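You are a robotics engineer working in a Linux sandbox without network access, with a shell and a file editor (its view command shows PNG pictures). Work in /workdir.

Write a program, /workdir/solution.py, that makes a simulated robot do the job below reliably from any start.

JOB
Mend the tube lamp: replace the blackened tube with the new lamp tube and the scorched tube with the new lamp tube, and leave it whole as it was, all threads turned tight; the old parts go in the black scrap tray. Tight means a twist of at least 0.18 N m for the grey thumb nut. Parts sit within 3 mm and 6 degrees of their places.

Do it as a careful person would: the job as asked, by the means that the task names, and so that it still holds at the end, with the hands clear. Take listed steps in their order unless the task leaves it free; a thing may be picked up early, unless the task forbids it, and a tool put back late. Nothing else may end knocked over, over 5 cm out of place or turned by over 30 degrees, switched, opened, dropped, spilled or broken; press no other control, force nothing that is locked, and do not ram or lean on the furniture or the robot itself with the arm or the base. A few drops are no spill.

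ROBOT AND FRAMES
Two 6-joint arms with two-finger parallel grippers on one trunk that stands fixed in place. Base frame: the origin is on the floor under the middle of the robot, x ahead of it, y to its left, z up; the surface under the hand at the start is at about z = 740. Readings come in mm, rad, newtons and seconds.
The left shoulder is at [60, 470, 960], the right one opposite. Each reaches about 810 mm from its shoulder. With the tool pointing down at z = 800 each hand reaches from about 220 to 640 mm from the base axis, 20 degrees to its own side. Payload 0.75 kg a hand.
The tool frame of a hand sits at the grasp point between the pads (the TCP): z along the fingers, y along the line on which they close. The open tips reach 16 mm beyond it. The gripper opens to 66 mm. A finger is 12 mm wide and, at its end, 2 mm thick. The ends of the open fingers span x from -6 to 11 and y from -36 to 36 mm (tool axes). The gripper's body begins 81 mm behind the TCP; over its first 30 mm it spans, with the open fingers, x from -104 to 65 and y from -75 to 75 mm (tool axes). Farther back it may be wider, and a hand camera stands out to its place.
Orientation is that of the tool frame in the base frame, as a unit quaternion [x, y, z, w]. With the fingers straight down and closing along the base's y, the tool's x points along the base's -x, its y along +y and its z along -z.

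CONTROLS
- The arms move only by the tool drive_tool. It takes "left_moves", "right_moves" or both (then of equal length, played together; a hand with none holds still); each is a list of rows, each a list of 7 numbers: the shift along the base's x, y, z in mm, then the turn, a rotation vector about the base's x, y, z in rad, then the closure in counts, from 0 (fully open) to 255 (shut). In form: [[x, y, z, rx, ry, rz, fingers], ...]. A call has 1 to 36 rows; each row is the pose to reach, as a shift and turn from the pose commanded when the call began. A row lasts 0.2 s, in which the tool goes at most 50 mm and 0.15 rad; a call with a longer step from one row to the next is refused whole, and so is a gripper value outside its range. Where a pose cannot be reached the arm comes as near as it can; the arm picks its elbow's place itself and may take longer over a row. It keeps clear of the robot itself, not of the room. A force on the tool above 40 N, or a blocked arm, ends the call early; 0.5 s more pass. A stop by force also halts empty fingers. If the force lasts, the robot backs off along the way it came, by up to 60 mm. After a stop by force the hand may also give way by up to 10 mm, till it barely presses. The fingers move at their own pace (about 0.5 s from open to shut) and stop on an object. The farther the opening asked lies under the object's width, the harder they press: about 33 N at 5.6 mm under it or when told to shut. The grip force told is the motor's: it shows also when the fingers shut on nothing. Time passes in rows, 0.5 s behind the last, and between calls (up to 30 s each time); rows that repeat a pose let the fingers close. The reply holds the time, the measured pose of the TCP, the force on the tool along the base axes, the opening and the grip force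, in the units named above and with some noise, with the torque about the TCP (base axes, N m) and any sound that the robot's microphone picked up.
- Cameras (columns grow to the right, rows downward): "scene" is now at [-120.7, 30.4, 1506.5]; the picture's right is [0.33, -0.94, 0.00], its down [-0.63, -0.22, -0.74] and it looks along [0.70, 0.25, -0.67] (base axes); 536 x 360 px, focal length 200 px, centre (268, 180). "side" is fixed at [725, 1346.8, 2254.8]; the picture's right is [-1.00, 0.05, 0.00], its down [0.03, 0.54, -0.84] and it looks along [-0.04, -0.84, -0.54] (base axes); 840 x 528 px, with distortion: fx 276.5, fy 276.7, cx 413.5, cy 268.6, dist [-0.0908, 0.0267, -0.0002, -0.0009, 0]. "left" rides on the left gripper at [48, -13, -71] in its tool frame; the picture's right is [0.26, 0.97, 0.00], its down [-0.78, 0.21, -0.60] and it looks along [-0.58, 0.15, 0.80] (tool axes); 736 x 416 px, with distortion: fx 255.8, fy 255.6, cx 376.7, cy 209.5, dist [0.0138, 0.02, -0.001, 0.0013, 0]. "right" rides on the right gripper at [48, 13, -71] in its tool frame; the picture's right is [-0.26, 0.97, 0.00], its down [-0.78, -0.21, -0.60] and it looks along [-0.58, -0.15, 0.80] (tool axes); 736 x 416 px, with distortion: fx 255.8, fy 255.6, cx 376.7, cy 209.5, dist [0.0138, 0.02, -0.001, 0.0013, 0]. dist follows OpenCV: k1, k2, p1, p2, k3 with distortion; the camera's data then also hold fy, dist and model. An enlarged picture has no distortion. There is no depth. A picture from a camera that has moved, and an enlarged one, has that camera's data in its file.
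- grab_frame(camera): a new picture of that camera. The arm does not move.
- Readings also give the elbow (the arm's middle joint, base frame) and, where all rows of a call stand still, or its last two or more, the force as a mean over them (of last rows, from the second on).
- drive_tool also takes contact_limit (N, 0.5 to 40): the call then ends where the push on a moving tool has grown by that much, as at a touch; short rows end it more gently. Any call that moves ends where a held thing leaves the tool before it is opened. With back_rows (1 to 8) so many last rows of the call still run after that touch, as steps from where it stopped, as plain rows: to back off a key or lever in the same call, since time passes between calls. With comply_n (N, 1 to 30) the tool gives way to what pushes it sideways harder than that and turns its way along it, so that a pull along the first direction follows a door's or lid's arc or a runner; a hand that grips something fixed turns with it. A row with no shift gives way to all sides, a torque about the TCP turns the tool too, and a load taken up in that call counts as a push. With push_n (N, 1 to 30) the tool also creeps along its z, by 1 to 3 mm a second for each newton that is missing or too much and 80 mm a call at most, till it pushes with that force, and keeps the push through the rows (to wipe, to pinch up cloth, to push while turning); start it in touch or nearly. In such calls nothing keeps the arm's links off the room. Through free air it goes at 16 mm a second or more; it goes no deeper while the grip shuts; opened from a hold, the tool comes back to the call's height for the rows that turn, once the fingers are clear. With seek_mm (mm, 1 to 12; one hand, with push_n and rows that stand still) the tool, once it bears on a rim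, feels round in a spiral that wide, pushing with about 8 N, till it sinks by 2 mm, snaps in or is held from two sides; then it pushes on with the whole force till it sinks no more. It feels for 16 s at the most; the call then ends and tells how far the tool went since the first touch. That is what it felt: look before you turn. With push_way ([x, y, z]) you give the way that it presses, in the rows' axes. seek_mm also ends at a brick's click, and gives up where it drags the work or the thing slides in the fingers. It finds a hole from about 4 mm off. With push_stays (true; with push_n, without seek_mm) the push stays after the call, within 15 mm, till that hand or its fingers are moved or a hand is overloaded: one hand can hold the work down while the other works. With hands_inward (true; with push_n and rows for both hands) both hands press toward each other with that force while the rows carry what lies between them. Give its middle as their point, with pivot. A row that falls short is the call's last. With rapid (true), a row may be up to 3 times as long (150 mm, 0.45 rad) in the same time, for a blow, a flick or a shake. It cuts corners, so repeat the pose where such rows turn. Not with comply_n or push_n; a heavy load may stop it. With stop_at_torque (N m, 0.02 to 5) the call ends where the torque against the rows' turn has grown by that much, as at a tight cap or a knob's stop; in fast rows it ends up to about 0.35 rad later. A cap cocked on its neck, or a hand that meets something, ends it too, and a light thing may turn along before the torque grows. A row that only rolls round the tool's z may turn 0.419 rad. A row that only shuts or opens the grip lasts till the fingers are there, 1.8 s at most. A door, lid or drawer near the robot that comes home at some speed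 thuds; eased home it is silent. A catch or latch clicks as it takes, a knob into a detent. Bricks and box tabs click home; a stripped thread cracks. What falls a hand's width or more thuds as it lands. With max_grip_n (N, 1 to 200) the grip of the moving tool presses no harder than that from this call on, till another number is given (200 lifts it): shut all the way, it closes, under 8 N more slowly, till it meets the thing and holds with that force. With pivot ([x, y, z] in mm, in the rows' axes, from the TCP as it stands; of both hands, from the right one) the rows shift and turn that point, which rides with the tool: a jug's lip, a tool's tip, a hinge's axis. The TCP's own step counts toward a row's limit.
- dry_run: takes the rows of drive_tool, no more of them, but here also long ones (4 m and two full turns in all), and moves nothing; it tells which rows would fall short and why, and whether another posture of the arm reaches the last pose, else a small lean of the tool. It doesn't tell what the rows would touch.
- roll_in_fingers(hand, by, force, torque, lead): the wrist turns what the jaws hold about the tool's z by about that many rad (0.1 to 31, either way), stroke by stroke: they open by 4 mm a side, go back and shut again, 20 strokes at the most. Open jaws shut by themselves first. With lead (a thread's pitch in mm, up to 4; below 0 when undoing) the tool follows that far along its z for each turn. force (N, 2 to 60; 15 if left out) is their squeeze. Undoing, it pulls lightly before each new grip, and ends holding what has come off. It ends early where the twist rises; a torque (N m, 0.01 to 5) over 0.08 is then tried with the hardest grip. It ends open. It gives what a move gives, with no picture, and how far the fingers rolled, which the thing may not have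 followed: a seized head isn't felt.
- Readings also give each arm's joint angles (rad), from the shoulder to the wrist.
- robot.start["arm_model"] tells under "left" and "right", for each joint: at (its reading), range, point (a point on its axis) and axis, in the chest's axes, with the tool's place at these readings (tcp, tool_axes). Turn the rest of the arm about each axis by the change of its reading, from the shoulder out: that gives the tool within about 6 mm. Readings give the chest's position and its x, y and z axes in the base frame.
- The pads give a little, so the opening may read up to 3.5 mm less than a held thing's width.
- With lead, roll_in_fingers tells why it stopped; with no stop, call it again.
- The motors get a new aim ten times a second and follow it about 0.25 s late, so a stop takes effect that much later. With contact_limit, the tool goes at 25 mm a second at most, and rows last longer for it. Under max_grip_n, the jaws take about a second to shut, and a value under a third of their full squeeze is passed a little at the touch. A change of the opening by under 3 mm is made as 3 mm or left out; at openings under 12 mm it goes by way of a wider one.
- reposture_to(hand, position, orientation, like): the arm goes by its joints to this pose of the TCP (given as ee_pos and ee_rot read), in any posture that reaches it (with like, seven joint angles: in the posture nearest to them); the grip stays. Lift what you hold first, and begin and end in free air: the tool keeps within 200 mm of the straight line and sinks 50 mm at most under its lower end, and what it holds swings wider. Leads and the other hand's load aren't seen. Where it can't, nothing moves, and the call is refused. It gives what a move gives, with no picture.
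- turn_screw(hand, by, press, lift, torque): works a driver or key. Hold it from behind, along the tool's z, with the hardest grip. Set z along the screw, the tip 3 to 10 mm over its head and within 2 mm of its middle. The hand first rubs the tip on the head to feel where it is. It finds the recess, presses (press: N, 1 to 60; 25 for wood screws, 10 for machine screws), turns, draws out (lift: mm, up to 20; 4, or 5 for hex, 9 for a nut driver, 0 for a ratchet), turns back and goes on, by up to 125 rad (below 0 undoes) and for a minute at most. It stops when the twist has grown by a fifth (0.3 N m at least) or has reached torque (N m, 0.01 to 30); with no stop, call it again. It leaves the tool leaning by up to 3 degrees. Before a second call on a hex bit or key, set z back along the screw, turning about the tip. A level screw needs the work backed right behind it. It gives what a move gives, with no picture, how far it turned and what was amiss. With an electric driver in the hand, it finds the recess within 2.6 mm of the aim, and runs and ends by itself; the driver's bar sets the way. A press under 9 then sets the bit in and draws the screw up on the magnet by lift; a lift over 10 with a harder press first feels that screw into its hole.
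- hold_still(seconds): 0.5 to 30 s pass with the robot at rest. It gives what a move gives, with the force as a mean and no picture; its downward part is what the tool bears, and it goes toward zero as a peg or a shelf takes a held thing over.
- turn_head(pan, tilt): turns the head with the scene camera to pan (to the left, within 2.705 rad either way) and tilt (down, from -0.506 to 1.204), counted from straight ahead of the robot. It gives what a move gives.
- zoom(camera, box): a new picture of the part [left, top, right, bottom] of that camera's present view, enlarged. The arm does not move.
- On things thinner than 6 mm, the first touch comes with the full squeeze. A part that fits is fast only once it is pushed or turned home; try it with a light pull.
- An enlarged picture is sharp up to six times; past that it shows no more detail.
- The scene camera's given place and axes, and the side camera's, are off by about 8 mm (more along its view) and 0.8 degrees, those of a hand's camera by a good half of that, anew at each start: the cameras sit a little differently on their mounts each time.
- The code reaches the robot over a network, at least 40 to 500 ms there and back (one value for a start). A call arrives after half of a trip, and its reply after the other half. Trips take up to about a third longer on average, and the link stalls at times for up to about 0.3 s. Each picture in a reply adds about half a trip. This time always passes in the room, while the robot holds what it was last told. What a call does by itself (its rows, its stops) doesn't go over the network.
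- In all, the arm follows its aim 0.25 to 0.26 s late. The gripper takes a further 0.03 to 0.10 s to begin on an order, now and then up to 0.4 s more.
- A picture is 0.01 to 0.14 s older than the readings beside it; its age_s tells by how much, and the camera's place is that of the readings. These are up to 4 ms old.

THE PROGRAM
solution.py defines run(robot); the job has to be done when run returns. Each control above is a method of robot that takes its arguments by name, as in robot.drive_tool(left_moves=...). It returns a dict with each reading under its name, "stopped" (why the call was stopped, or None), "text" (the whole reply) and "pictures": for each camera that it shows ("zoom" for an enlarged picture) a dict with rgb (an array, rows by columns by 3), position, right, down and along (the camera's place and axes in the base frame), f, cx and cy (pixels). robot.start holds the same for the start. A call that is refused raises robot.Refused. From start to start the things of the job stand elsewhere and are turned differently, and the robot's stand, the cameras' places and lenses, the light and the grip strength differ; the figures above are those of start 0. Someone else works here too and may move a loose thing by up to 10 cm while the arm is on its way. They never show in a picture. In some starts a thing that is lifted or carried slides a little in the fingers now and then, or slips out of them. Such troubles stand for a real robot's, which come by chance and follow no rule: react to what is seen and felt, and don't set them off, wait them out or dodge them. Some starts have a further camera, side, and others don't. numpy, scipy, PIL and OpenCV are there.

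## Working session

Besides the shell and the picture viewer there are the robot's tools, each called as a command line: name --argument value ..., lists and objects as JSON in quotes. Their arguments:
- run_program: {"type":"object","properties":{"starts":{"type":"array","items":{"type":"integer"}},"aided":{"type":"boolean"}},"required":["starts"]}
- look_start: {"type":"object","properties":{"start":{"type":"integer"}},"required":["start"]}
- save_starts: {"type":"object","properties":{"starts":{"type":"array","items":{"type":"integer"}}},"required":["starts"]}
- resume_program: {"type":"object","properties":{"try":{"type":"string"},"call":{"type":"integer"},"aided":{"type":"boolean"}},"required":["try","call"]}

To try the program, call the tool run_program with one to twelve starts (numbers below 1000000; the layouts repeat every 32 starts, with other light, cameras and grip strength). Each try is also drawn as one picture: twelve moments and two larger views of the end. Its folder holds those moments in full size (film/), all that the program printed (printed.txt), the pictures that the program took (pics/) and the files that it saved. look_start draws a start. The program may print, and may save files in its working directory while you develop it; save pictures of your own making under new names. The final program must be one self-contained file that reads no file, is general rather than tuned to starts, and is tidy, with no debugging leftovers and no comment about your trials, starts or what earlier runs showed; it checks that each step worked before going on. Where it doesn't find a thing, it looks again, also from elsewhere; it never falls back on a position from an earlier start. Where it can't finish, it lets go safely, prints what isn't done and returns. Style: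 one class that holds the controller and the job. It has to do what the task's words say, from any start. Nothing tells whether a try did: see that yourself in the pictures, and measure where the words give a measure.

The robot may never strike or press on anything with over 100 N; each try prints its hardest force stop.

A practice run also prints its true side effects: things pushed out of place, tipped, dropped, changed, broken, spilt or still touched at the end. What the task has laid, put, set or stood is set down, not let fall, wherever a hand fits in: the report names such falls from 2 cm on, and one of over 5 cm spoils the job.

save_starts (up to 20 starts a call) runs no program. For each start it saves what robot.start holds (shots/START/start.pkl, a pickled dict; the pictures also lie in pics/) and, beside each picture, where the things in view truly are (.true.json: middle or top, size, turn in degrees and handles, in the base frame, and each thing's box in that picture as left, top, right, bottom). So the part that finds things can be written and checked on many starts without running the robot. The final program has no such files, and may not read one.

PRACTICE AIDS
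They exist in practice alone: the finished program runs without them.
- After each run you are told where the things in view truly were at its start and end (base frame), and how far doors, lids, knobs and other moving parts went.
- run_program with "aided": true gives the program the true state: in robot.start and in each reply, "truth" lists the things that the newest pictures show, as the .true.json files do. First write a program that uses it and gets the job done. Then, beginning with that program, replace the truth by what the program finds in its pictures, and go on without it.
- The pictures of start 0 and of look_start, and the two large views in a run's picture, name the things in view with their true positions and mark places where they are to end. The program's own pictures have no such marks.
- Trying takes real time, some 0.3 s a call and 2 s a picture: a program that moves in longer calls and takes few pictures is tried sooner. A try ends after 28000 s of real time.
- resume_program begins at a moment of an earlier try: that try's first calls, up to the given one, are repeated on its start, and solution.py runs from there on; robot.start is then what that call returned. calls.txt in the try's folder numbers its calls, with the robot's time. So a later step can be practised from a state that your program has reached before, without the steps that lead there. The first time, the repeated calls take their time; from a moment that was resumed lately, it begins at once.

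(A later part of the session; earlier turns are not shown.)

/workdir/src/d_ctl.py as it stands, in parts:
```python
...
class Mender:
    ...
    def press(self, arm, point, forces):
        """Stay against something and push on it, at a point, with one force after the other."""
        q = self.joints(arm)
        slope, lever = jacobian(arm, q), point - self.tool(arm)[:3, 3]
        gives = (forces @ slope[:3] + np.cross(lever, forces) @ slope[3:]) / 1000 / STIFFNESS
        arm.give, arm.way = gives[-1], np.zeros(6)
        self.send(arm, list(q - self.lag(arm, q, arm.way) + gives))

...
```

```bash
cd /workdir && grep -vE "fix |held |TRUTH" runs/033_start6/out.txt | cut -c1-200 | head -90
```

```text
holder 0 45.0 [-0.4  0.3 -0.9] -0.5 60.0 0.18 1
[423] r holding t=915 p=[-1.1  0.4 -0.7] F=[-3.2 -3.8 31.6] Tz=0.06 w=0.0 f=26.0
[432] l closed in t=936 p=[ 1.3 -2.3 -0.5] F=[ 0.3 -1.1  3.1] Tz=-0.05 w=43.4 f=0.0
[433] l grasped new tube t=937 p=[  0.9 -14.1  11.3] F=[-2.1  1.5  5.8] Tz=-0.1 w=31.0 f=32.8
[-0.  -2.1  0.2] [ 2.4 -0.4  1.7]
[436] l pulled [ -0.2 -19.7   0.1] [ 2.4 -0.6  1.8] t=941 p=[-74.5  48.5  76.8] F=[ 6.  -6.7 -3.4] Tz=0.11 w=31.0 f=33.2
entered [ 0.7 -7.8 -0.3] [-2.8  0.6 -0.4]
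[452] l push 5 [-0.6 -2.5 -0.4] [-0.3  0.   0.5] give -27 t=958 p=[-75.   65.4  76.4] F=[-5.5  0.3 -3.2] Tz=-0.11 w=31.0 f=33.3
[453] l push 6 [-0.4 -2.3 -0.5] [-0.2 -0.   0.4] give -33 t=959 p=[-74.9  65.5  76.4] F=[-2.6 -4.6 -2.8] Tz=0.12 w=31.0 f=33.1
[454] l push 7 [-0.4 -2.3 -0.5] [-0.2 -0.   0.4] give -38 t=960 p=[-74.9  65.5  76.4] F=[-5.3 -2.7 -0.4] Tz=0.1 w=31.0 f=33.2
[455] l push 8 [-0.3 -2.1 -0.5] [-0.2  0.   0.3] give -44 t=962 p=[-74.8  65.7  76.4] F=[-6.6 -1.7  0.7] Tz=0.03 w=31.0 f=33.0
[456] l push 9 [-0.2 -2.1 -0.5] [-0.3 -0.1  0.4] give -49 t=963 p=[-74.7  65.8  76.4] F=[-7.3 -3.   1.4] Tz=0.05 w=31.0 f=32.8
[457] l push 10 [-0.3 -2.  -0.4] [-0.3 -0.   0.3] give -55 t=964 p=[-74.8  65.9  76.5] F=[-7.9 -4.1 -1.7] Tz=0.08 w=31.0 f=33.0
[458] l push 11 [-0.4 -0.4 -0.2] [-0.1 -0.1  0.1] give -60 t=965 p=[-75.   67.4  76.7] F=[-8.7 -5.2 -1.3] Tz=0.14 w=31.0 f=33.3
[459] l push 12 [-0.8  0.5 -0.1] [-0.1 -0.1 -0.2] give -66 t=966 p=[-75.4  68.3  76.8] F=[-9.9 -4.2 -1.2] Tz=0.04 w=31.0 f=32.7
    <460> heard: snap
[460] l push 13 [-0.1  0.9  0.7] [-0.  -0.2 -0.3] give -71 t=967 p=[-74.8  68.7  77.5] F=[-11.5  -2.7   2.1] Tz=0.05 w=31.0 f=33.1
relaxed [-0.   0.5  0.2] [ 0.1 -0.2 -0.3]
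[465] l pulled [-4.4 -6.2  0.8] [ 0.7 -1.1  1.1] t=973 p=[-78.9  61.3  78.2] F=[ 15.9 -12.5  -9. ] Tz=0.38 w=31.0 f=32.8
entered [-0.3  0.   0.2] [-0.9  0.1  0.3]
[483] l push 5 [-0.3 -0.1  0.1] [-0.3 -0.2  0.4] give -29 t=994 p=[-75.1  66.7  78. ] F=[-6.2 -0.8 -5.9] Tz=0.18 w=31.0 f=32.9
[484] l push 6 [-0.3  0.   0.1] [-0.3 -0.2  0.3] give -34 t=996 p=[-75.1  66.8  77.9] F=[-8.5  1.3 -2.2] Tz=0.32 w=31.0 f=33.0
[485] l push 7 [-0.2  0.5  0.4] [-0.2 -0.1  0.2] give -40 t=997 p=[-75.   67.3  78.2] F=[-7.  -2.8 -4.2] Tz=0.27 w=31.0 f=32.7
[486] l push 8 [-0.1  2.2  0.8] [-0.1 -0.2 -0.2] give -46 t=999 p=[-75.1  69.   78.6] F=[-7.1 -3.2 -4.1] Tz=0.21 w=31.0 f=33.1
[487] l push 9 [0.  3.6 1.1] [-0.1 -0.2 -0.6] give -52 t=1000 p=[-75.1  70.3  78.9] F=[-8.3 -1.9 -4.3] Tz=0.21 w=31.0 f=33.1
[488] l push 10 [-0.2  6.5  1.3] [ 0.1 -0.  -1.4] give -58 t=1002 p=[-75.6  73.3  79.1] F=[-6.6 -3.4 -5.5] Tz=0.05 w=31.0 f=32.7
[489] l push 11 [0.1 8.8 2.4] [ 0.5  0.  -1.9] give -63 t=1004 p=[-75.4  75.5  80. ] F=[-8.9 -2.8 -5.7] Tz=0.03 w=31.0 f=33.7
[490] l push 12 [ 0.3 12.5  4.1] [ 1.   0.3 -2.9] give -69 t=1005 p=[-75.4  79.1  81.5] F=[-6.6 -4.2 -6.9] Tz=0.1 w=31.0 f=32.6
[491] l push 13 [ 0.8 16.5  5.7] [ 1.5  0.6 -4.1] give -75 t=1007 p=[-75.3  83.   82.9] F=[-9.7 -3.9 -4.9] Tz=0.02 w=31.0 f=33.1
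[492] l push 14 [ 1.  21.   6.9] [ 2.1  0.8 -5.3] give -81 t=1008 p=[-75.4  87.4  84. ] F=[-10.7  -2.9  -6.6] Tz=-0.03 w=31.0 f=32.6
[493] l push 15 [ 1.8 25.4  9.1] [ 2.8  1.  -6.5] give -87 t=1010 p=[-75.   91.7  86. ] F=[-9.8 -5.2 -5.9] Tz=0.08 w=31.0 f=33.5
[494] l push 16 [ 3.3 31.1 12.8] [ 3.7  1.6 -8.4] give -92 t=1011 p=[-74.   97.3  89.4] F=[-10.5  -4.3  -9.4] Tz=-0.06 w=31.0 f=33.0
[495] l push 17 [ 4.5 36.9 16. ] [  4.5   2.1 -10.1] give -99 t=1013 p=[-73.3 103.   92.4] F=[-8.7 -8.  -7.5] Tz=0.29 w=31.0 f=33.3
[496] l push 18 [ 6.1 43.  19.5] [  5.4   2.6 -12.2] give -105 t=1014 p=[-72.2 109.1  95.6] F=[-9.5 -7.2 -9.5] Tz=0.04 w=31.2 f=32.8
[497] l push 19 [ 8.  49.7 23.2] [  6.5   3.  -14.3] give -111 t=1016 p=[-71.  115.7  98.9] F=[-11.6  -7.6  -9.9] Tz=-0.07 w=31.2 f=33.4
relaxed [ 7.8 48.6 21.5] [ -0.8   5.1 -13.7]
  [512] r find lamp share 0.86 sup 301 sc 201 moved [-14.1  30.9   4.9] [  0.1   0.2 -12.5]
holder 2 47.0 [-0.8 -0.2 -0.5] -0.9 40.0 0.38 1
[522] r holding t=1066 p=[-1.2  0.8  0.8] F=[ 0.4  0.2 30.5] Tz=-0.17 w=0.0 f=25.5
[531] l closed in t=1088 p=[-1.1  1.8 -0.4] F=[ 6.1 -8.9 -3.1] Tz=0.04 w=44.2 f=0.0
[532] l grasped new tube t=1089 p=[ -0.8 -12.2  13.1] F=[ 6.4 -9.2  0.3] Tz=0.05 w=31.0 f=33.0
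[-0.6 -4.8 -0.3] [ 2.9 -0.2 -1.1]
[535] l pulled [  3.3 -26.9  -0.1] [ 2.8 -0.2 -1.6] t=1094 p=[28.  48.2 78.9] F=[ 5.5 -8.4  0.9] Tz=0.07 w=31.0 f=33.1
entered [-0.5 -9.6  0.2] [ 1.2  0.2 -0.5]
[553] l push 5 [-0.7 -6.1  0.1] [-0.8  0.1  0.9] give -29 t=1114 p=[24.5 70.1 79.6] F=[-4.9 -0.1 -2.8] Tz=0.04 w=30.7 f=33.0
[554] l push 6 [-0.2 -5.5  0.3] [-0.7 -0.2  1.1] give -35 t=1116 p=[24.9 70.6 79.8] F=[-5.6  1.2 -5.6] Tz=0.08 w=30.7 f=33.6
[555] l push 7 [-0.1 -5.5  0.3] [-0.7 -0.2  1.2] give -41 t=1117 p=[25.1 70.6 79.8] F=[-5.3 -2.  -7.4] Tz=0.1 w=30.7 f=32.9
[556] l push 8 [ 0.7 -4.5  0.3] [-0.4 -0.5  1.1] give -47 t=1119 p=[25.7 71.6 79.8] F=[-2.  -7.1 -3. ] Tz=0.02 w=30.7 f=33.1
[557] l push 9 [ 0.8 -4.3  0.3] [-0.4 -0.5  1. ] give -53 t=1120 p=[25.8 71.8 79.8] F=[-10.7   2.1  -2.2] Tz=-0.05 w=30.7 f=33.0
[558] l push 10 [ 0.7 -4.2  0.3] [-0.4 -0.4  0.7] give -59 t=1122 p=[25.8 71.9 79.8] F=[-13.9   6.8  -4. ] Tz=-0.04 w=30.7 f=33.3
[559] l push 11 [ 0.8 -4.2  0.4] [-0.4 -0.4  0.8] give -64 t=1124 p=[25.8 71.9 79.9] F=[-9.1 -1.9 -9.7] Tz=0.01 w=30.7 f=32.8
[560] l push 12 [ 0.7 -3.5  0.5] [-0.4 -0.5  0.6] give -70 t=1125 p=[25.7 72.6 79.9] F=[-15.8   5.8  -3.5] Tz=-0.09 w=30.7 f=32.8
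[561] l push 13 [ 0.8 -3.4  0.6] [-0.3 -0.5  0.6] give -76 t=1126 p=[25.8 72.7 80. ] F=[-17.7   7.3  -4.7] Tz=-0.12 w=30.7 f=33.3
[562] l push 14 [ 0.8 -3.4  0.6] [-0.3 -0.4  0.5] give -82 t=1128 p=[25.8 72.7 80. ] F=[-14.8   2.3  -3.5] Tz=-0.03 w=30.7 f=33.2
[563] l push 15 [ 0.8 -3.2  0.5] [-0.3 -0.4  0.4] give -88 t=1130 p=[25.8 72.9 79.9] F=[-13.1  -1.3  -2.6] Tz=0.02 w=30.7 f=33.1
[564] l push 16 [ 0.8 -3.   0.5] [-0.3 -0.5  0.4] give -94 t=1131 p=[25.8 73.  80. ] F=[-17.4   5.1  -0.1] Tz=-0.05 w=30.7 f=33.2
relaxed [ 0.1 -3.5 -0.2] [ 3.  -0.6  1.8]
CHECKPOINT seated 575 1155.5
[587] l closed in t=1183 p=[ 0.4  0.5 -0.9] F=[ 3.8 -2.1 -2.2] Tz=-0.05 w=28.8 f=0.1
[588] l grasped reflector t=1184 p=[  2.4   0.7 106.5] F=[ 1.7 -1.7  0.6] Tz=0.05 w=7.7 f=33.2
[596] l lead (0, 5, 12) [-0.7  5.7 11.3] t=1201 p=[  1.6   5.6 117.4] F=[  7.3 -10.2  -2.5] Tz=0.02 w=7.2 f=32.6
[599] l lead (0, 0, 8) [-0.7  0.3  8.7] t=1206 p=[  1.6   0.3 114.8] F=[ 1.3 -0.5 -4.7] Tz=0.0 w=7.2 f=32.5
[600] l seat [ 0.5 -0.6  1.5] t=1208 p=[  2.8  -0.6 107.6] F=[-1.1  1.7  9. ] Tz=0.07 w=7.2 f=32.9
   sits [-0.   0.9  6.1  0.  -0.   0. ] 0.6919907100306312 1.0
Trying again: the hood has gone from its place
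[629] l closed in t=1283 p=[0.7 0.1 0.1] F=[1.8 0.  2.9] Tz=0.0 w=39.4 f=0.1
[630] l grasped hood t=1285 p=[  2.2  -0.  134.7] F=[ 1.9 -0.8  3. ] Tz=0.02 w=17.3 f=33.0
[638] l lead (0, -2, 25) [-0.7 -1.5 25.5] t=1301 p=[  0.8  -1.4 160.3] F=[-1.7  3.5 -5.9] Tz=0.13 w=17.3 f=32.8
[641] l lead (0, -2, 16) [-0.9 -1.9 13.8] t=1305 p=[  0.6  -1.8 148.7] F=[ 1.5  0.6 -6.2] Tz=0.08 w=17.3 f=32.9
[644] l lead (0, 0, 15) [-0.6 -1.1 11.7] t=1309 p=[  1.1  -0.8 146.6] F=[ 6.1 -5.9 -3.8] Tz=0.05 w=17.3 f=32.7
[645] l seat [ 0.2 -1.5  1.7] t=1312 p=[  1.7  -1.4 136.6] F=[-0.4  0.6 15.1] Tz=0.05 w=17.5 f=33.4
   sits [-0.1 -0.1 -0.2 -0.   0.  -0. ] 0.7880794701986755 0.9123569750976791
CHECKPOINT hood 649 1321.7
[658] l closed in t=1336 p=[-1.2 -0.1 -0.1] F=[ 6.9 -0.4 -4.2] Tz=0.02 w=44.4 f=0.0
[659] l grasped nut t=1338 p=[ 4.2  0.2 19.2] F=[ 7.6 -0.7 -0.4] Tz=0.04 w=24.7 f=22.4
[671] l over stud t=1360 p=[ -0.4   0.1 -13.7] F=[-3.9  3.4  1.8] Tz=0.05 w=24.7 f=22.4
[673] l on stud t=1362 p=[ 0.8  0.1 -6.7] F=[0.1 0.5 8.1] Tz=-0.02 w=24.7 f=22.1
[675] l started t=1367 p=[-0.4  0.2 -1.3] F=[ 3.7 -3.6 -4.9] Tz=0.02 w=24.7 f=22.1
[677] l pulled: gap -2.8 short 9.4 share 0.88 30 2.8 t=1369 p=[-8.2 -2.3 22.2] F=[  3.3  -4.9 -14.8] Tz=-0.03 w=24.7 f=22.2
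[687] l closed in t=1388 p=[ 0.1 -0.8 -0. ] F=[ 2.3 -0.4  1.8] Tz=-0.01 w=44.6 f=0.0
[693] l done up 4.57 t=1404 p=[-3.2 -0.8 23.4] F=[ 3.7 -3.9 -6.3] Tz=-0.02 w=24.7 f=9.5
[698] l done up 3.64 t=1418 p=[-3.5 -0.8 21.9] F=[ 3.9 -3.9 -5.9] Tz=-0.03 w=24.7 f=9.7
[703] l done up 2.72 t=1432 p=[-4.6 -0.9 19.6] F=[ 5.3 -4.6 -5.9] Tz=0.03 w=24.7 f=9.8
[708] l done up 1.79 t=1446 p=[-4.3 -0.6 19.4] F=[ 5.  -4.5 -3.5] Tz=0.06 w=24.7 f=9.6
Trying again: the left arm was stopped
[733] l closed in t=1500 p=[-0.6  0.6 -0.3] F=[1.3 0.1 2.4] Tz=0.03 w=44.4 f=0.0
[738] l done up 0.86 t=1515 p=[-3.  -0.2 20.3] F=[ 4.8 -5.   0.2] Tz=0.19 w=25.0 f=10.4
[744] l tighten 19.0 roll 20.7 t=1525 p=[ 2.4  0.9 18.9] F=[-4.3  3.4  4.1] Tz=0.12 w=24.7 f=32.5
[745] l tighten 18.0 roll 19.6 t=1526 p=[ 2.6  0.8 18.9] F=[-4.6  2.1  3.4] Tz=0.17 w=24.5 f=32.8
[746] l tighten 17.0 roll 18.5 t=1527 p=[ 2.7  0.9 18.8] F=[-2.4  1.1  3.6] Tz=0.15 w=24.5 f=33.1
```

View /workdir/runs/033_start6/film.png

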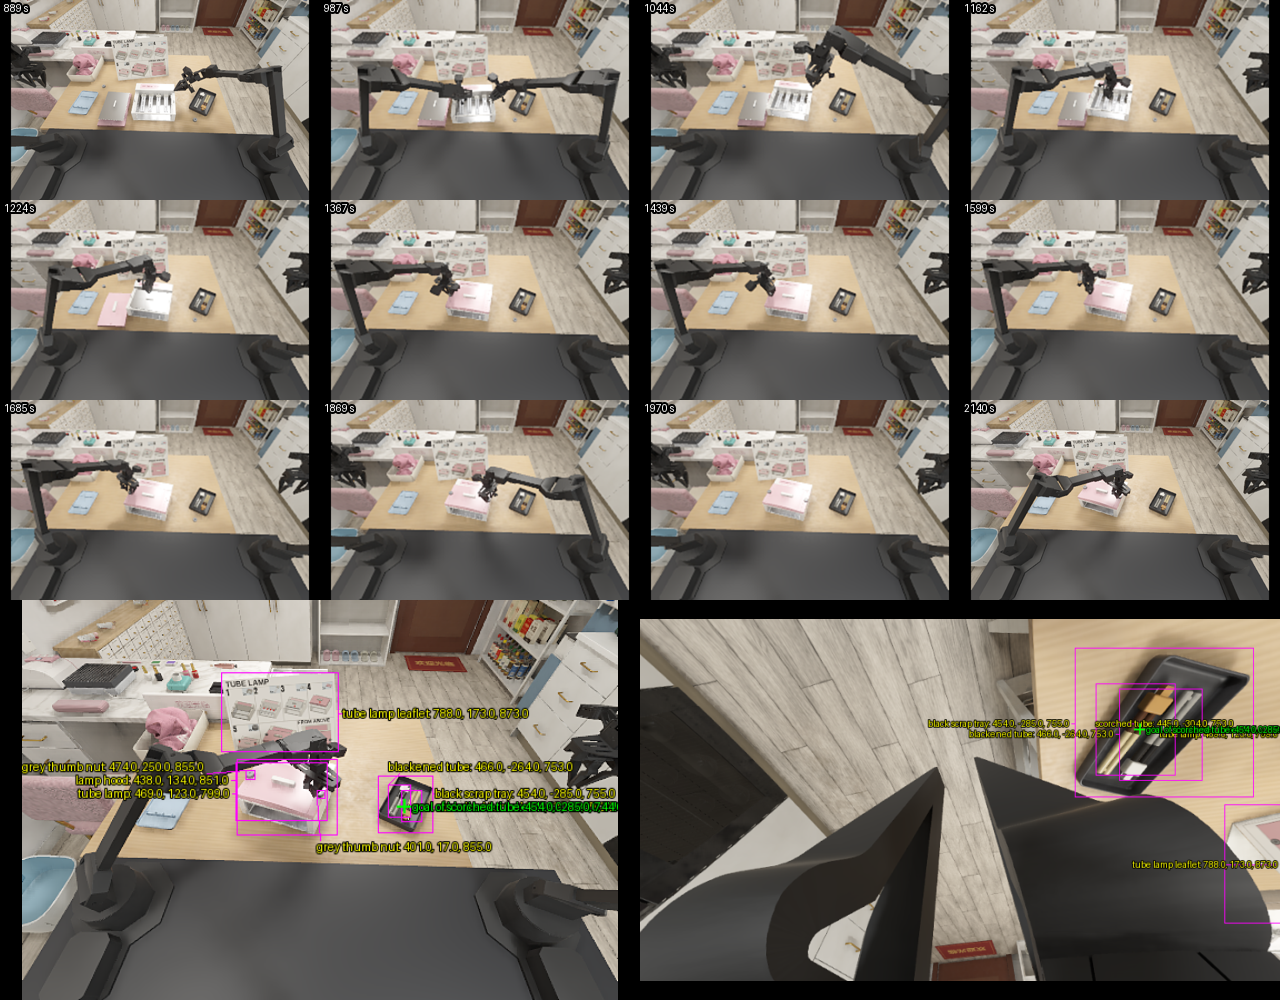

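```bash
cd /workdir && grep -vE "fix |held |TRUTH" runs/033_start6/out.txt | cut -c1-160 | tail -n +91 | awk '/tighten/{c++; if(c%9!=1) next} {print}' | head -90; grep TRUTH runs/033_start6/out.txt | cut -c1-220
```

```text
[747] l tighten 16.0 roll 17.5 t=1529 p=[ 3.   1.  18.7] F=[-2.2  2.7  6.1] Tz=0.11 w=24.5 f=33.1
[756] l tighten 7.0 roll 8.2 t=1541 p=[ 3.4  0.8 18.9] F=[-3.1  2.5  0.8] Tz=-0.01 w=24.2 f=32.8
[765] l tighten -2.0 roll -0.6 t=1553 p=[ 2.3 -0.9 18.8] F=[ 0.4 -0.6 -8.4] Tz=0.03 w=24.2 f=33.2
[774] l tighten -11.0 roll -9.8 t=1565 p=[ 3.  -0.1 19. ] F=[ 9.2 -6.1 -1.7] Tz=0.04 w=24.2 f=32.8
[783] l tighten -20.0 roll -18.5 t=1577 p=[ 2.8 -0.6 19. ] F=[-2.3  4.7  0.3] Tz=0.07 w=24.2 f=32.4
[792] l tighten -29.0 roll -27.5 t=1589 p=[ 2.2 -1.6 19.1] F=[-0.4  2.9  0.6] Tz=-0.05 w=24.2 f=33.3
[801] l tighten -38.0 roll -36.7 t=1601 p=[ 2.1 -2.1 19.1] F=[-6.3  4.1 -0.2] Tz=0.02 w=24.2 f=33.2
[810] l tighten -47.0 roll -45.4 t=1613 p=[ 2.  -2.4 18.9] F=[-5.2  0.4  7.6] Tz=0.11 w=24.2 f=33.2
[819] l tighten -56.0 roll -54.4 t=1625 p=[ 1.6 -2.6 18.8] F=[-0.2 -2.1  5.7] Tz=0.07 w=24.2 f=33.0
Trying again: the nut doesn't get tight
Trying again: the lamp has gone from its place
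[850] l closed in t=1688 p=[ 0.6 -0.8  0.5] F=[-6.7  3.7 -1.4] Tz=0.06 w=44.2 f=0.0
[855] l done up -0.07 t=1700 p=[-3.3 -0.2 19.1] F=[ 7.1 -7.   0.8] Tz=0.2 w=25.2 f=10.4
[873] r closed in t=1735 p=[-0.7 -0.4 -0.3] F=[ 3.7  4.7 -5. ] Tz=0.07 w=43.9 f=0.0
[874] r grasped nut t=1737 p=[ 3.1 -0.  19.9] F=[3.5 4.  0.2] Tz=0.02 w=24.5 f=22.2
[886] r over stud t=1756 p=[  0.   -0.1 -16.3] F=[ 6.2  9.1 -0.8] Tz=0.0 w=24.5 f=22.0
[888] r on stud t=1758 p=[  1.5  -0.6 -11.6] F=[ 0.5  0.6 14.7] Tz=0.04 w=24.5 f=22.5
[898] r over stud t=1777 p=[  0.1   0.5 -13.6] F=[1.4 1.  1.8] Tz=-0.01 w=24.5 f=22.8
[900] r on stud t=1780 p=[  1.5  -0.1 -11.7] F=[-1.  -2.5 10.7] Tz=0.05 w=24.5 f=22.1
[910] r over stud t=1798 p=[  1.2  -0.2 -14.9] F=[-0.7 -0.7  6.3] Tz=0.01 w=24.2 f=21.9
[912] r on stud t=1801 p=[ 3.5  0.5 -9.6] F=[ 3.1  5.  12.7] Tz=0.01 w=24.2 f=21.8
[922] r over stud t=1820 p=[ -1.2  -2.  -13.2] F=[-4.9 -6.9  0. ] Tz=-0.01 w=24.2 f=21.7
[924] r on stud t=1822 p=[  1.   -2.3 -12.5] F=[ 1.1  1.1 15.5] Tz=0.03 w=24.2 f=22.2
[934] r over stud t=1841 p=[  1.5  -1.2 -14.1] F=[ 2.5  2.8 -3.3] Tz=-0.01 w=24.2 f=21.8
[936] r on stud t=1844 p=[ 1.1 -0.2 -4.6] F=[-0.1  0.6  3.7] Tz=0.01 w=24.2 f=21.8
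[938] r started t=1848 p=[ 0.8  0.7 -3.8] F=[ 8.3 11.2 -1. ] Tz=0.03 w=24.2 f=22.2
[940] r pulled: gap -1.6 short 4.2 share 0.91 62 0.7 t=1850 p=[-0.4 -0.6 36.3] F=[  0.1  -0.6 -12.4] Tz=-0.02 w=24.2 f=22.2
[950] r closed in t=1869 p=[ 0.6 -0.4  0.1] F=[1.8 0.3 2.8] Tz=0.0 w=44.4 f=0.1
[955] r done up 4.58 t=1882 p=[-2.6 -2.3 23.4] F=[ 7.2  7.9 -0.9] Tz=0.04 w=24.7 f=10.0
[960] r done up 3.66 t=1895 p=[-3.  -2.  22.4] F=[ 7.8  8.5 -1.5] Tz=-0.01 w=24.7 f=10.2
[964] r done up 2.73 t=1907 p=[-4.3 -2.2 22. ] F=[ 3.5  2.7 -0.1] Tz=0.03 w=24.7 f=9.2
[969] r done up 1.81 t=1921 p=[-3.9 -2.1 21.5] F=[6.5 6.6 0. ] Tz=0.0 w=24.7 f=9.5
[973] r done up 0.89 t=1933 p=[-3.8 -1.9 20.5] F=[ 3.   3.6 -0.7] Tz=0.03 w=24.7 f=10.1
Trying again: the right arm was stopped
[999] r closed in t=1987 p=[-0.1 -0.5  0.1] F=[ 7.3  9.7 -1.2] Tz=-0.03 w=43.9 f=0.0
Trying again: the right arm was stopped
[1021] r closed in t=2029 p=[ 0.1  0.9 -0.2] F=[ 1.2 -0.7  2.6] Tz=0.03 w=43.9 f=0.1
Trying again: the right arm was stopped
[1046] r closed in t=2076 p=[ 0.  -0.5  0.5] F=[-2.8 -2.7  0.4] Tz=-0.02 w=43.9 f=0.1
Trying again: the right arm was stopped
[1073] l closed in t=2128 p=[0.1 0.8 1. ] F=[-6.5  9.1 -0.6] Tz=-0.02 w=43.9 f=0.1
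Trying again: the left arm was stopped
Traceback (most recent call last):
  File "solution.py", line 1804, in develop
    step(m) if callable(step) else (getattr(m, step)(), m.checkpoint(step))
                                    ~~~~~~~~~~~~~~~~^^
  File "solution.py", line 1736, in close_up
    self.attempt(self.refit_nut, nut)
    ~~~~~~~~~~~~^^^^^^^^^^^^^^^^^^^^^
  File "solution.py", line 1702, in attempt
    raise RuntimeError("a step failed five times")
RuntimeError: a step failed five times
   TRUTH pulled ([409.0, 52.0, 799.0], -90.0) [([379.0, 124.0, 803.0], -88.0, 93), ([398.0, 77.0, 806.0], -90.0, 90), ([393.0, 27.0, 800.0], -90.0, 94), ([397.0, -23.0, 806.0], -90.0, 90)]
   TRUTH pushed ([410.0, 53.0, 799.0], -91.0) [([399.0, 128.0, 805.0], -91.0, 91), ([399.0, 78.0, 806.0], -91.0, 90), ([394.0, 27.0, 800.0], -90.0, 94), ([398.0, -22.0, 806.0], -91.0, 90)]
   TRUTH pulled ([405.0, 55.0, 799.0], -89.0) [([393.0, 130.0, 806.0], -89.0, 90), ([394.0, 80.0, 806.0], -89.0, 90), ([390.0, 30.0, 800.0], -89.0, 94), ([395.0, -20.0, 806.0], -89.0, 90)]
   TRUTH pushed ([427.0, 71.0, 812.0], -100.0) [([429.0, 146.0, 827.0], -100.0, 90), ([420.0, 97.0, 821.0], -100.0, 90), ([407.0, 49.0, 810.0], -100.0, 95), ([403.0, -1.0, 810.0], -100.0, 90)]
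   TRUTH let go ([426.0, 73.0, 812.0], -100.0) [([428.0, 147.0, 826.0], -100.0, 90), ([419.0, 98.0, 821.0], -100.0, 90), ([407.0, 50.0, 810.0], -99.0, 95), ([402.0, 0.0, 810.0], -100.0, 90)]
   TRUTH pulled ([424.0, 76.0, 799.0], -98.0) [([423.0, 152.0, 806.0], -98.0, 90), ([416.0, 102.0, 806.0], -98.0, 90), ([383.0, 55.0, 801.0], -100.0, 94), ([402.0, 3.0, 806.0], -98.0, 90)]
   TRUTH pushed ([424.0, 76.0, 799.0], -98.0) [([423.0, 152.0, 806.0], -98.0, 90), ([416.0, 102.0, 806.0], -98.0, 90), ([406.0, 51.0, 802.0], -96.0, 94), ([402.0, 3.0, 806.0], -98.0, 90)]
   TRUTH let go ([424.0, 76.0, 799.0], -98.0) [([423.0, 152.0, 806.0], -98.0, 90), ([416.0, 102.0, 806.0], -98.0, 90), ([406.0, 51.0, 801.0], -97.0, 94), ([402.0, 3.0, 806.0], -98.0, 90)]
```

```bash
cd /workdir
grep -nE "<(7[0-9][0-9]|8[0-9][0-9]|9[0-9][0-9]|10[0-9][0-9])>|\[(70[4-9]|71[0-2]|73[3-9]|74[0-3]|82[0-9]|85[0-9]|86[0-3]|97[0-9])\]" runs/033_start6/out.txt | cut -c1-210; sed -n '709,714p;974,979p' runs/033_start6/calls.txt; cat runs/033_start6/printed.txt | tail -5
```

```text
161:  [705] l fix lamp share 0.83 sup 35 sc 23 moved [ 0.3 -0.2  0. ] [-0.1 -0.   0. ]
162:[708] l done up 1.79 t=1446 p=[-4.3 -0.6 19.4] F=[ 5.  -4.5 -3.5] Tz=0.06 w=24.7 f=9.6
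163:  [710] l fix lamp share 0.81 sup 35 sc 22 moved [-0.3  0.4 -0. ] [0.  0.  0.1]
164:    <713> stopped in row 18 (left hand): the held thing left the tool; the commanded pose is now the measured one
169:  [733] l fix lamp share 0.79 sup 117 sc 64 moved [-0.  -0.3  0.2] [ 0.   0.1 -0. ]
170:[733] l closed in t=1500 p=[-0.6  0.6 -0.3] F=[1.3 0.1 2.4] Tz=0.03 w=44.4 f=0.0
171:  [735] l fix lamp share 0.84 sup 36 sc 23 moved [ 1.2  0.6 -0.3] [ 0.6 -0.2  0.2]
172:[738] l done up 0.86 t=1515 p=[-3.  -0.2 20.3] F=[ 4.8 -5.   0.2] Tz=0.19 w=25.0 f=10.4
173:  [740] l fix lamp share 0.63 sup 61 sc 23 moved [-0.9 -0.5 -0.4] [-0.4  0.3 -0. ]
250:[820] l tighten -57.0 roll -55.3 t=1626 p=[ 1.4 -2.7 18.9] F=[-2.7  0.2  4.5] Tz=0.06 w=24.2 f=32.8
251:[821] l tighten -58.0 roll -56.4 t=1628 p=[ 1.3 -2.8 18.9] F=[-2.   0.1  5.8] Tz=0.03 w=24.2 f=32.6
252:[822] l tighten -59.0 roll -57.6 t=1629 p=[ 1.3 -2.8 18.9] F=[-3.6 -0.1  4.5] Tz=0.03 w=24.2 f=33.1
261:[850] l closed in t=1688 p=[ 0.6 -0.8  0.5] F=[-6.7  3.7 -1.4] Tz=0.06 w=44.2 f=0.0
262:  [852] l fix lamp share 0.83 sup 34 sc 22 moved [ 1.4  0.9 -0.4] [ 0.  -0.1 -0.2]
263:[855] l done up -0.07 t=1700 p=[-3.3 -0.2 19.1] F=[ 7.1 -7.   0.8] Tz=0.2 w=25.2 f=10.4
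264:  [857] l fix lamp share 0.76 sup 73 sc 40 moved [-0.6 -0.7 -0.2] [-0.1  0.2  0.3]
265:[860] l tighten 19.0 roll 20.8 t=1709 p=[ 2.4  1.  19.8] F=[-6.7  4.3  1.3] Tz=0.06 w=24.2 f=33.0
266:[861] l tighten 18.0 roll 20.7 t=1711 p=[ 2.4  1.1 19.9] F=[-7.3  4.   2.1] Tz=0.29 w=24.2 f=33.1
267:[862] l tighten 17.0 roll 20.3 t=1712 p=[ 2.7  1.2 19.8] F=[-5.2  3.9  3.8] Tz=0.35 w=24.2 f=32.8
309:  [971] r fix lamp share 0.88 sup 38 sc 26 moved [ 0.  -0.7 -0. ] [-0.1  0.   0.3]
310:[973] r done up 0.89 t=1933 p=[-3.8 -1.9 20.5] F=[ 3.   3.6 -0.7] Tz=0.03 w=24.7 f=10.1
311:  [975] r fix lamp share 0.91 sup 39 sc 27 moved [ 0.3  0.2 -0.1] [ 0.1 -0.  -0.1]
312:    <979> stopped in row 18 (right hand): the held thing left the tool; the commanded pose is now the measured one
319:    <1004> stopped in row 10 (right hand): the held thing left the tool; the commanded pose is now the measured one
326:    <1027> stopped in row 11 (right hand): the held thing left the tool; the commanded pose is now the measured one
333:    <1052> stopped in row 11 (right hand): the held thing left the tool; the commanded pose is now the measured one
341:    <1079> stopped in row 9 (left hand): the held thing left the tool; the commanded pose is now the measured one
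709 1451.5 s drive_tool
710 1451.7 s grab_frame
711 1453.3 s drive_tool
712 1455.6 s drive_tool
713 1460.5 s drive_tool
714 1462.4 s drive_tool
974 1938.0 s drive_tool
975 1938.2 s grab_frame
976 1939.7 s drive_tool
977 1941.0 s drive_tool
978 1943.5 s drive_tool
979 1949.0 s drive_tool
```

```bash
cd /workdir && grep -E "plan |dragged|heard|stopped" runs/028_start*/out.txt runs/029_start6/out.txt | cut -c1-200 | head -30; ls runs/033_start6 | grep -v "^d0\|^d1" ; ls runs/033_start6/film
```

```text
runs/028_start18/out.txt:plan None [380. -40.] 28.9689998626709 3.4541350501845995
runs/028_start18/out.txt:    <222> left joints allow a turn about the tool's z of: [3.316, -2.618] stops so far: 1, the hardest at 40 N stopped in row 8 (left hand): the force on the tool passed its l
runs/028_start18/out.txt:STOP stopped in row 8 (left hand): the force on the tool passed its limit at 40 N (the readings are from after the stop) (hand on the other arm); the commanded pose is now the
runs/028_start28/out.txt:plan [-40.  70.   0.   0.   0.   0.] [380. -90.] 29.968997955322266 0.0
runs/028_start28/out.txt:[72] l dragged t=149 p=[-2.4 -8.7 -2.2] F=[ 10.1 -15.6  -0.7] Tz=-0.3 w=17.5 f=33.3
runs/028_start28/out.txt:[73] l dragged t=150 p=[ 0.3 -8.1 -2.3] F=[  8.6 -14.9  -0.5] Tz=-0.55 w=17.5 f=32.9
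runs/028_start28/out.txt:[74] l dragged t=153 p=[ 2.3 -6.1 -2. ] F=[  8.8 -15.5   0. ] Tz=-0.64 w=17.5 f=32.8
runs/028_start28/out.txt:[75] l dragged t=155 p=[ 1.8 -5.3 -2. ] F=[-3.9 -5.8  0.7] Tz=-0.71 w=17.8 f=32.7
runs/028_start28/out.txt:[76] l dragged t=157 p=[-1.  -0.5 -2.6] F=[-5.2 -3.5  0.5] Tz=-0.47 w=17.8 f=33.0
runs/028_start28/out.txt:plan None [370. -80.] 28.9689998626709 0.0
runs/028_start28/out.txt:    <232> left joints allow a turn about the tool's z of: [1.92, -1.222] stops so far: 1, the hardest at 40 N stopped in row 5 (left hand): the force on the tool passed its li
runs/028_start28/out.txt:STOP stopped in row 5 (left hand): the force on the tool passed its limit at 40 N (the readings are from after the stop) (hand on the other arm); the commanded pose is now the
runs/028_start6/out.txt:plan None [380. 310.] 35.0 11.65093351426896
runs/028_start6/out.txt:    <222> left joints allow a turn about the tool's z of: [4.189, -1.745] heard: pop
runs/028_start6/out.txt:    <291> left joints allow a turn about the tool's z of: [4.189, -1.745] heard: snap
runs/028_start6/out.txt:    <309> left joints allow a turn about the tool's z of: [4.189, -1.745] stops so far: 1, the hardest at 40 N stopped in row 8 (left hand): the force on the tool passed its li
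runs/028_start6/out.txt:STOP stopped in row 8 (left hand): the force on the tool passed its limit at 40 N (the readings are from after the stop) (hand on the other arm); the commanded pose is now the 
runs/028_start7/out.txt:plan [-80. 120.   0.   0.   0.   0.] [350. 300.] 29.0 12.93689214575169
runs/028_start7/out.txt:[70] r dragged t=157 p=[-13.1  16.6  -1.2] F=[ -4.6 -19.7  -3. ] Tz=-0.36 w=17.4 f=32.9
runs/028_start7/out.txt:[71] r dragged t=160 p=[ 3.1 -3.3  1.4] F=[ -3.4 -15.6  -4.3] Tz=-0.15 w=17.4 f=33.3
runs/028_start7/out.txt:plan None [350. 300.] 30.0 15.441689559115769
runs/028_start7/out.txt:    <231> left joints allow a turn about the tool's z of: [4.363, -1.745] heard: pop
runs/028_start7/out.txt:    <320> left joints allow a turn about the tool's z of: [4.189, -1.745] stops so far: 1, the hardest at 40 N stopped in row 7 (left hand): the force on the tool passed its li
runs/028_start7/out.txt:STOP stopped in row 7 (left hand): the force on the tool passed its limit at 40 N (the readings are from after the stop) (hand on the other arm); the commanded pose is now the 
runs/029_start6/out.txt:    <225> heard: pop
runs/029_start6/out.txt:    <298> heard: snap
runs/029_start6/out.txt:    <325> heard: pop
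calls.txt
film
film.png
log.pkl
out.txt
pics
printed.txt
solution.py
state_hood.pkl
state_seated.pkl
00_889s.png
01_987s.png
02_1044s.png
03_1162s.png
04_1224s.png
05_1367s.png
06_1439s.png
07_1599s.png
08_1685s.png
09_1869s.png
10_1970s.png
11_2140s.png
```

```bash
cd /workdir && cat t13.py; echo ----; cat t15.py; echo ---; cat off.py; ls *.py *.pkl | tr '\n' ' '; cat py
```

```text
from off import *
import time
M=pickle.load(open('maps.pkl','rb'))
def fake(s):
    m=Dev.__new__(Dev); V,S=load(RUN[s],'survey'); m.left,m.right=S['left'],S['right']; m.arms=[m.left,m.right]; m.loose=[]; m.views=V
    m.lamp=make_thing('lamp',closed_lamp(),LAMP_BOX,S['lamp']); m.map_table(); return m
if __name__=='__main__':
  import os
  if not os.path.exists('fakes.pkl'): pickle.dump([fake(s).__dict__ for s in range(32)],open('fakes.pkl','wb'))
  ims=[]
  for s,d in enumerate(pickle.load(open('fakes.pkl','rb'))):
    m=Dev.__new__(Dev); m.__dict__.update(d); t0=time.time(); start=m.lamp.pose
    def drag(goal): m.lamp.pose=shift(4,-4)@goal@turn(Z,2)
    m.drag_lamp=drag; print(s,end=' '); 
    import io; buf=io.StringIO()
    with contextlib.redirect_stdout(buf): m.arrange_bench()
    print(buf.getvalue().replace('\n',' ').replace('plan','|').replace('  ',' '),round(time.time()-t0,1))
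    im=np.zeros(m.from_edge.shape+(3,),np.uint8); im[m.from_edge>0]=(150,200,220); im[(m.from_clutter<0)|(m.room()<0)]=(0,0,160); im[footprint(start,LAMP_BOX)]=(220,200,255)
    im[footprint(m.lamp.pose,LAMP_BOX)]=(200,100,255); a,g=m.choose_grip(m.hood,m.lamp.pose,m.hood_place); im[footprint(m.hood_place,HOOD_BOX)]=(0,160,0) if a is m.left else (160,0,0)
    for side in SIDES:
        a=m.plan_strokes(side).arm; m.tool=lambda arm:m.stud(arm,side); p=m.nut_place(a); m.loose.append(Record(pose=p,box=NUT_BOX)); im[footprint(p,NUT_BOX)]=(0,160,0) if a is m.left else (160,0,0)
    im=upright(im).copy(); cv2.putText(im,str(s),(5,20),0,.6,(255,255,255),2); ims.append(im)
  cv2.imwrite('v/a.png',np.vstack([np.hstack(ims[i:i+4]) for i in range(0,32,4)]))
----
from off import *
import time, io, os
if not os.path.exists('benches.pkl'):
  B=[]
  for s,d in enumerate(pickle.load(open('fakes.pkl','rb'))):
    m=Dev.__new__(Dev); m.__dict__.update(d); start=m.lamp.pose
    def drag(goal): m.lamp.pose=goal
    m.drag_lamp=drag
    with contextlib.redirect_stdout(io.StringIO()): m.arrange_bench()
    del m.drag_lamp; m.hood.pose=m.hood_place; m.loose=[m.hood]; B.append(m.__dict__)
  pickle.dump(B,open('benches.pkl','wb'))
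for s,d in enumerate(pickle.load(open('benches.pkl','rb'))):
    m=Dev.__new__(Dev); m.__dict__.update(d)
    buf=io.StringIO(); t0=time.time()
    with contextlib.redirect_stdout(buf):
        for k in (0,2,3): m.holder_grip(k)
    print(s, '%.0f'%yaw_of(m.lamp.pose), buf.getvalue().replace('\n',' ').replace('holder','|').replace('  ',' '), round(time.time()-t0,1))
---
from lib import *
from sheet import sheet
import glob,json
def load(run,state=None):
    V=pickle.load(open(f'runs/{run}/log.pkl','rb'))['views']
    S=pickle.load(open(f'runs/{run}/state_{state}.pkl','rb')) if state else None
    out=[]
    for d in V:
        a=Record(name=d['arm'],sign=-1 if d['arm']=='left' else 1); a.shoulder=np.array([60,-470.*a.sign,960]); a.offsets=d['offsets']; a.camera=d['camera']
        if S: a=S[d['arm']]
        tool=forward(a,d['q']+a.offsets); v=make_view(d['picture'],tool@a.camera); v.tool=tool; v.arm=a; v.picture=d['picture']; v.n=d['n']; v.tag=d['tag']; v.width=d['width']; v.box=d['box']; v.q=d['q']; v.lamp=d['lamp']
        v.items={k:v.pose@T for k,T in d['items']}
        for h in finger_hulls(d['width']): block(v,apply(tool,h))
        out.append(v)
    return out,S
def upright(M): return np.ascontiguousarray(M.swapaxes(0,1)[::-1,::-1])
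def plan(view,frame,z,lo,hi,px=3,grid=10,axes=(0,1,2)):
    """view laid on plane axes[2]=z of frame, with grid labels"""
    a,b=np.meshgrid(np.arange(lo[0],hi[0],1/px),np.arange(hi[1],lo[1],-1/px)); Pn=np.zeros(a.shape+(3,)); Pn[...,axes[0]]=a;Pn[...,axes[1]]=b;Pn[...,axes[2]]=z
    im=cv2.remap(view.picture['rgb'][...,::-1].copy(),pixels(view,apply(frame,Pn)).astype(np.float32),None,cv2.INTER_CUBIC)
    for x in range(int(np.ceil(lo[0]/grid))*grid,int(hi[0]),grid):
        for y in range(int(np.ceil(lo[1]/grid))*grid,int(hi[1]),grid):
            p=(int(round((x-lo[0])*px)),int(round((hi[1]-y)*px))); big=x%(5*grid)==0 and y%(5*grid)==0
            cv2.circle(im,p,2 if big else 0,(255,0,0) if big else (0,0,255),-1)
            if big: cv2.putText(im,f'{x},{y}',(p[0]+3,p[1]-3),0,.38,(255,0,0),1)
    return im
def bundle(Vs,Ts,builds,p,free,radii=(7,5,4,3,3),prior=3,doubt=(5,5,5,2,2,2)):
    p=dict(p); p0=dict(p); Ts=list(Ts)
    for r in radii:
        cache={}
        def get(b,k=None):
            if (b,k) not in cache: q=dict(p); q.update({k:p[k]+.05} if k else {}); cache[b,k]=b(p=q)
            return cache[b,k]
        Hs=np.eye(len(free))/prior**2; gs=np.array([(p0[k]-p[k])/prior**2 for k in free]); tot=cnt=0
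        for j,v in enumerate(Vs):
            rr=int(round(r*max(1,(v.focal[0]/256)**.5))); M=get(builds[j])
            f=track([v],M,Ts[j],doubt,(rr,rr)); Ts[j]=f.pose
            if not f.used: continue
            s=f.used[0][1]; eye=apply(inverse(f.pose),v.pose[:3,3]); base=seen_from(M,eye)[0][s.index]
            Jt=np.array([((seen_from(get(builds[j],k),eye)[0][s.index]-base)/.05*s.rows[:,:3]).sum(1) if len(get(builds[j],k).points)==len(M.points) else 0*s.weight for k in free]).T
            k=s.match.argmax(1); e=s.miss[np.arange(len(k)),k]; w=s.match.max(1)/(1+(e/(rr*.4))**2)*s.weight; Jp=s.rows
            A=Jp.T@(Jp*w[:,None])+np.diag(1/np.r_[doubt[:3],np.radians(doubt[3:])]**2); B=Jp.T@(Jt*w[:,None])
            Hs+=Jt.T@(Jt*w[:,None])-B.T@np.linalg.solve(A,B); gs+=Jt.T@(w*e)-B.T@np.linalg.solve(A,Jp.T@(w*e)); tot+=(w*e*e).sum(); cnt+=w.sum()
        for k,d in zip(free,np.linalg.solve(Hs,gs)): p[k]+=d
    sd=np.sqrt(np.diag(np.linalg.inv(Hs)))
    print(f'rms {np.sqrt(tot/cnt):.2f} n {cnt:.0f}',' '.join(f'{k}={p[k]:.1f}({s:.1f})' for k,s in zip(free,sd)))
    return p,Ts
def setp(p,keys):
    import re
    s=open('src/c_models.py').read(); i=s.index('P = dict('); j=s.index(')',i)
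    body=s[i:j]
    for k in keys: body=re.sub(r'\b'+k+r'=[-\d.]+',f'{k}={round(float(p[k]),1)}',body)
    open('src/c_models.py','w').write(s[:i]+body+s[j:])
RUN={int(d.split('start')[1])%32:d[5:] for d in sorted(glob.glob('runs/02[567]_*'))}
benches.pkl fakes.pkl fit.py geo.py kin.py kin_data.pkl lay.py lib.py maps.pkl mdl.py off.py off2.py rep.py sheet.py solution.py summ.py t1.py t10.py t11.py t12.py t13.py t14.py t15.py t16.py t17.py t18.py t19.py t2.py t3.py t4.py t5.py t6.py t7.py t8.py t9.py trk.py truth.py wood.pkl #!/bin/bash
PYTHONPATH=/workdir:$PYTHONPATH exec python3 "$@"
```

```bash
cd /workdir && python3 -c "
import cv2,numpy as np
a=[cv2.imread(f'runs/033_start6/film/{n}') for n in ('02_1044s.png','10_1970s.png')]
print(a[0].shape)
h,w=a[0].shape[:2]
c=[cv2.resize(i[int(.3*h):int(.7*h),int(.3*w):int(.7*w)],None,fx=2.5,fy=2.5,interpolation=cv2.INTER_CUBIC) for i in a]
cv2.imwrite('v/a.png',np.hstack(c))"
```

```text
(400, 640, 3)
```

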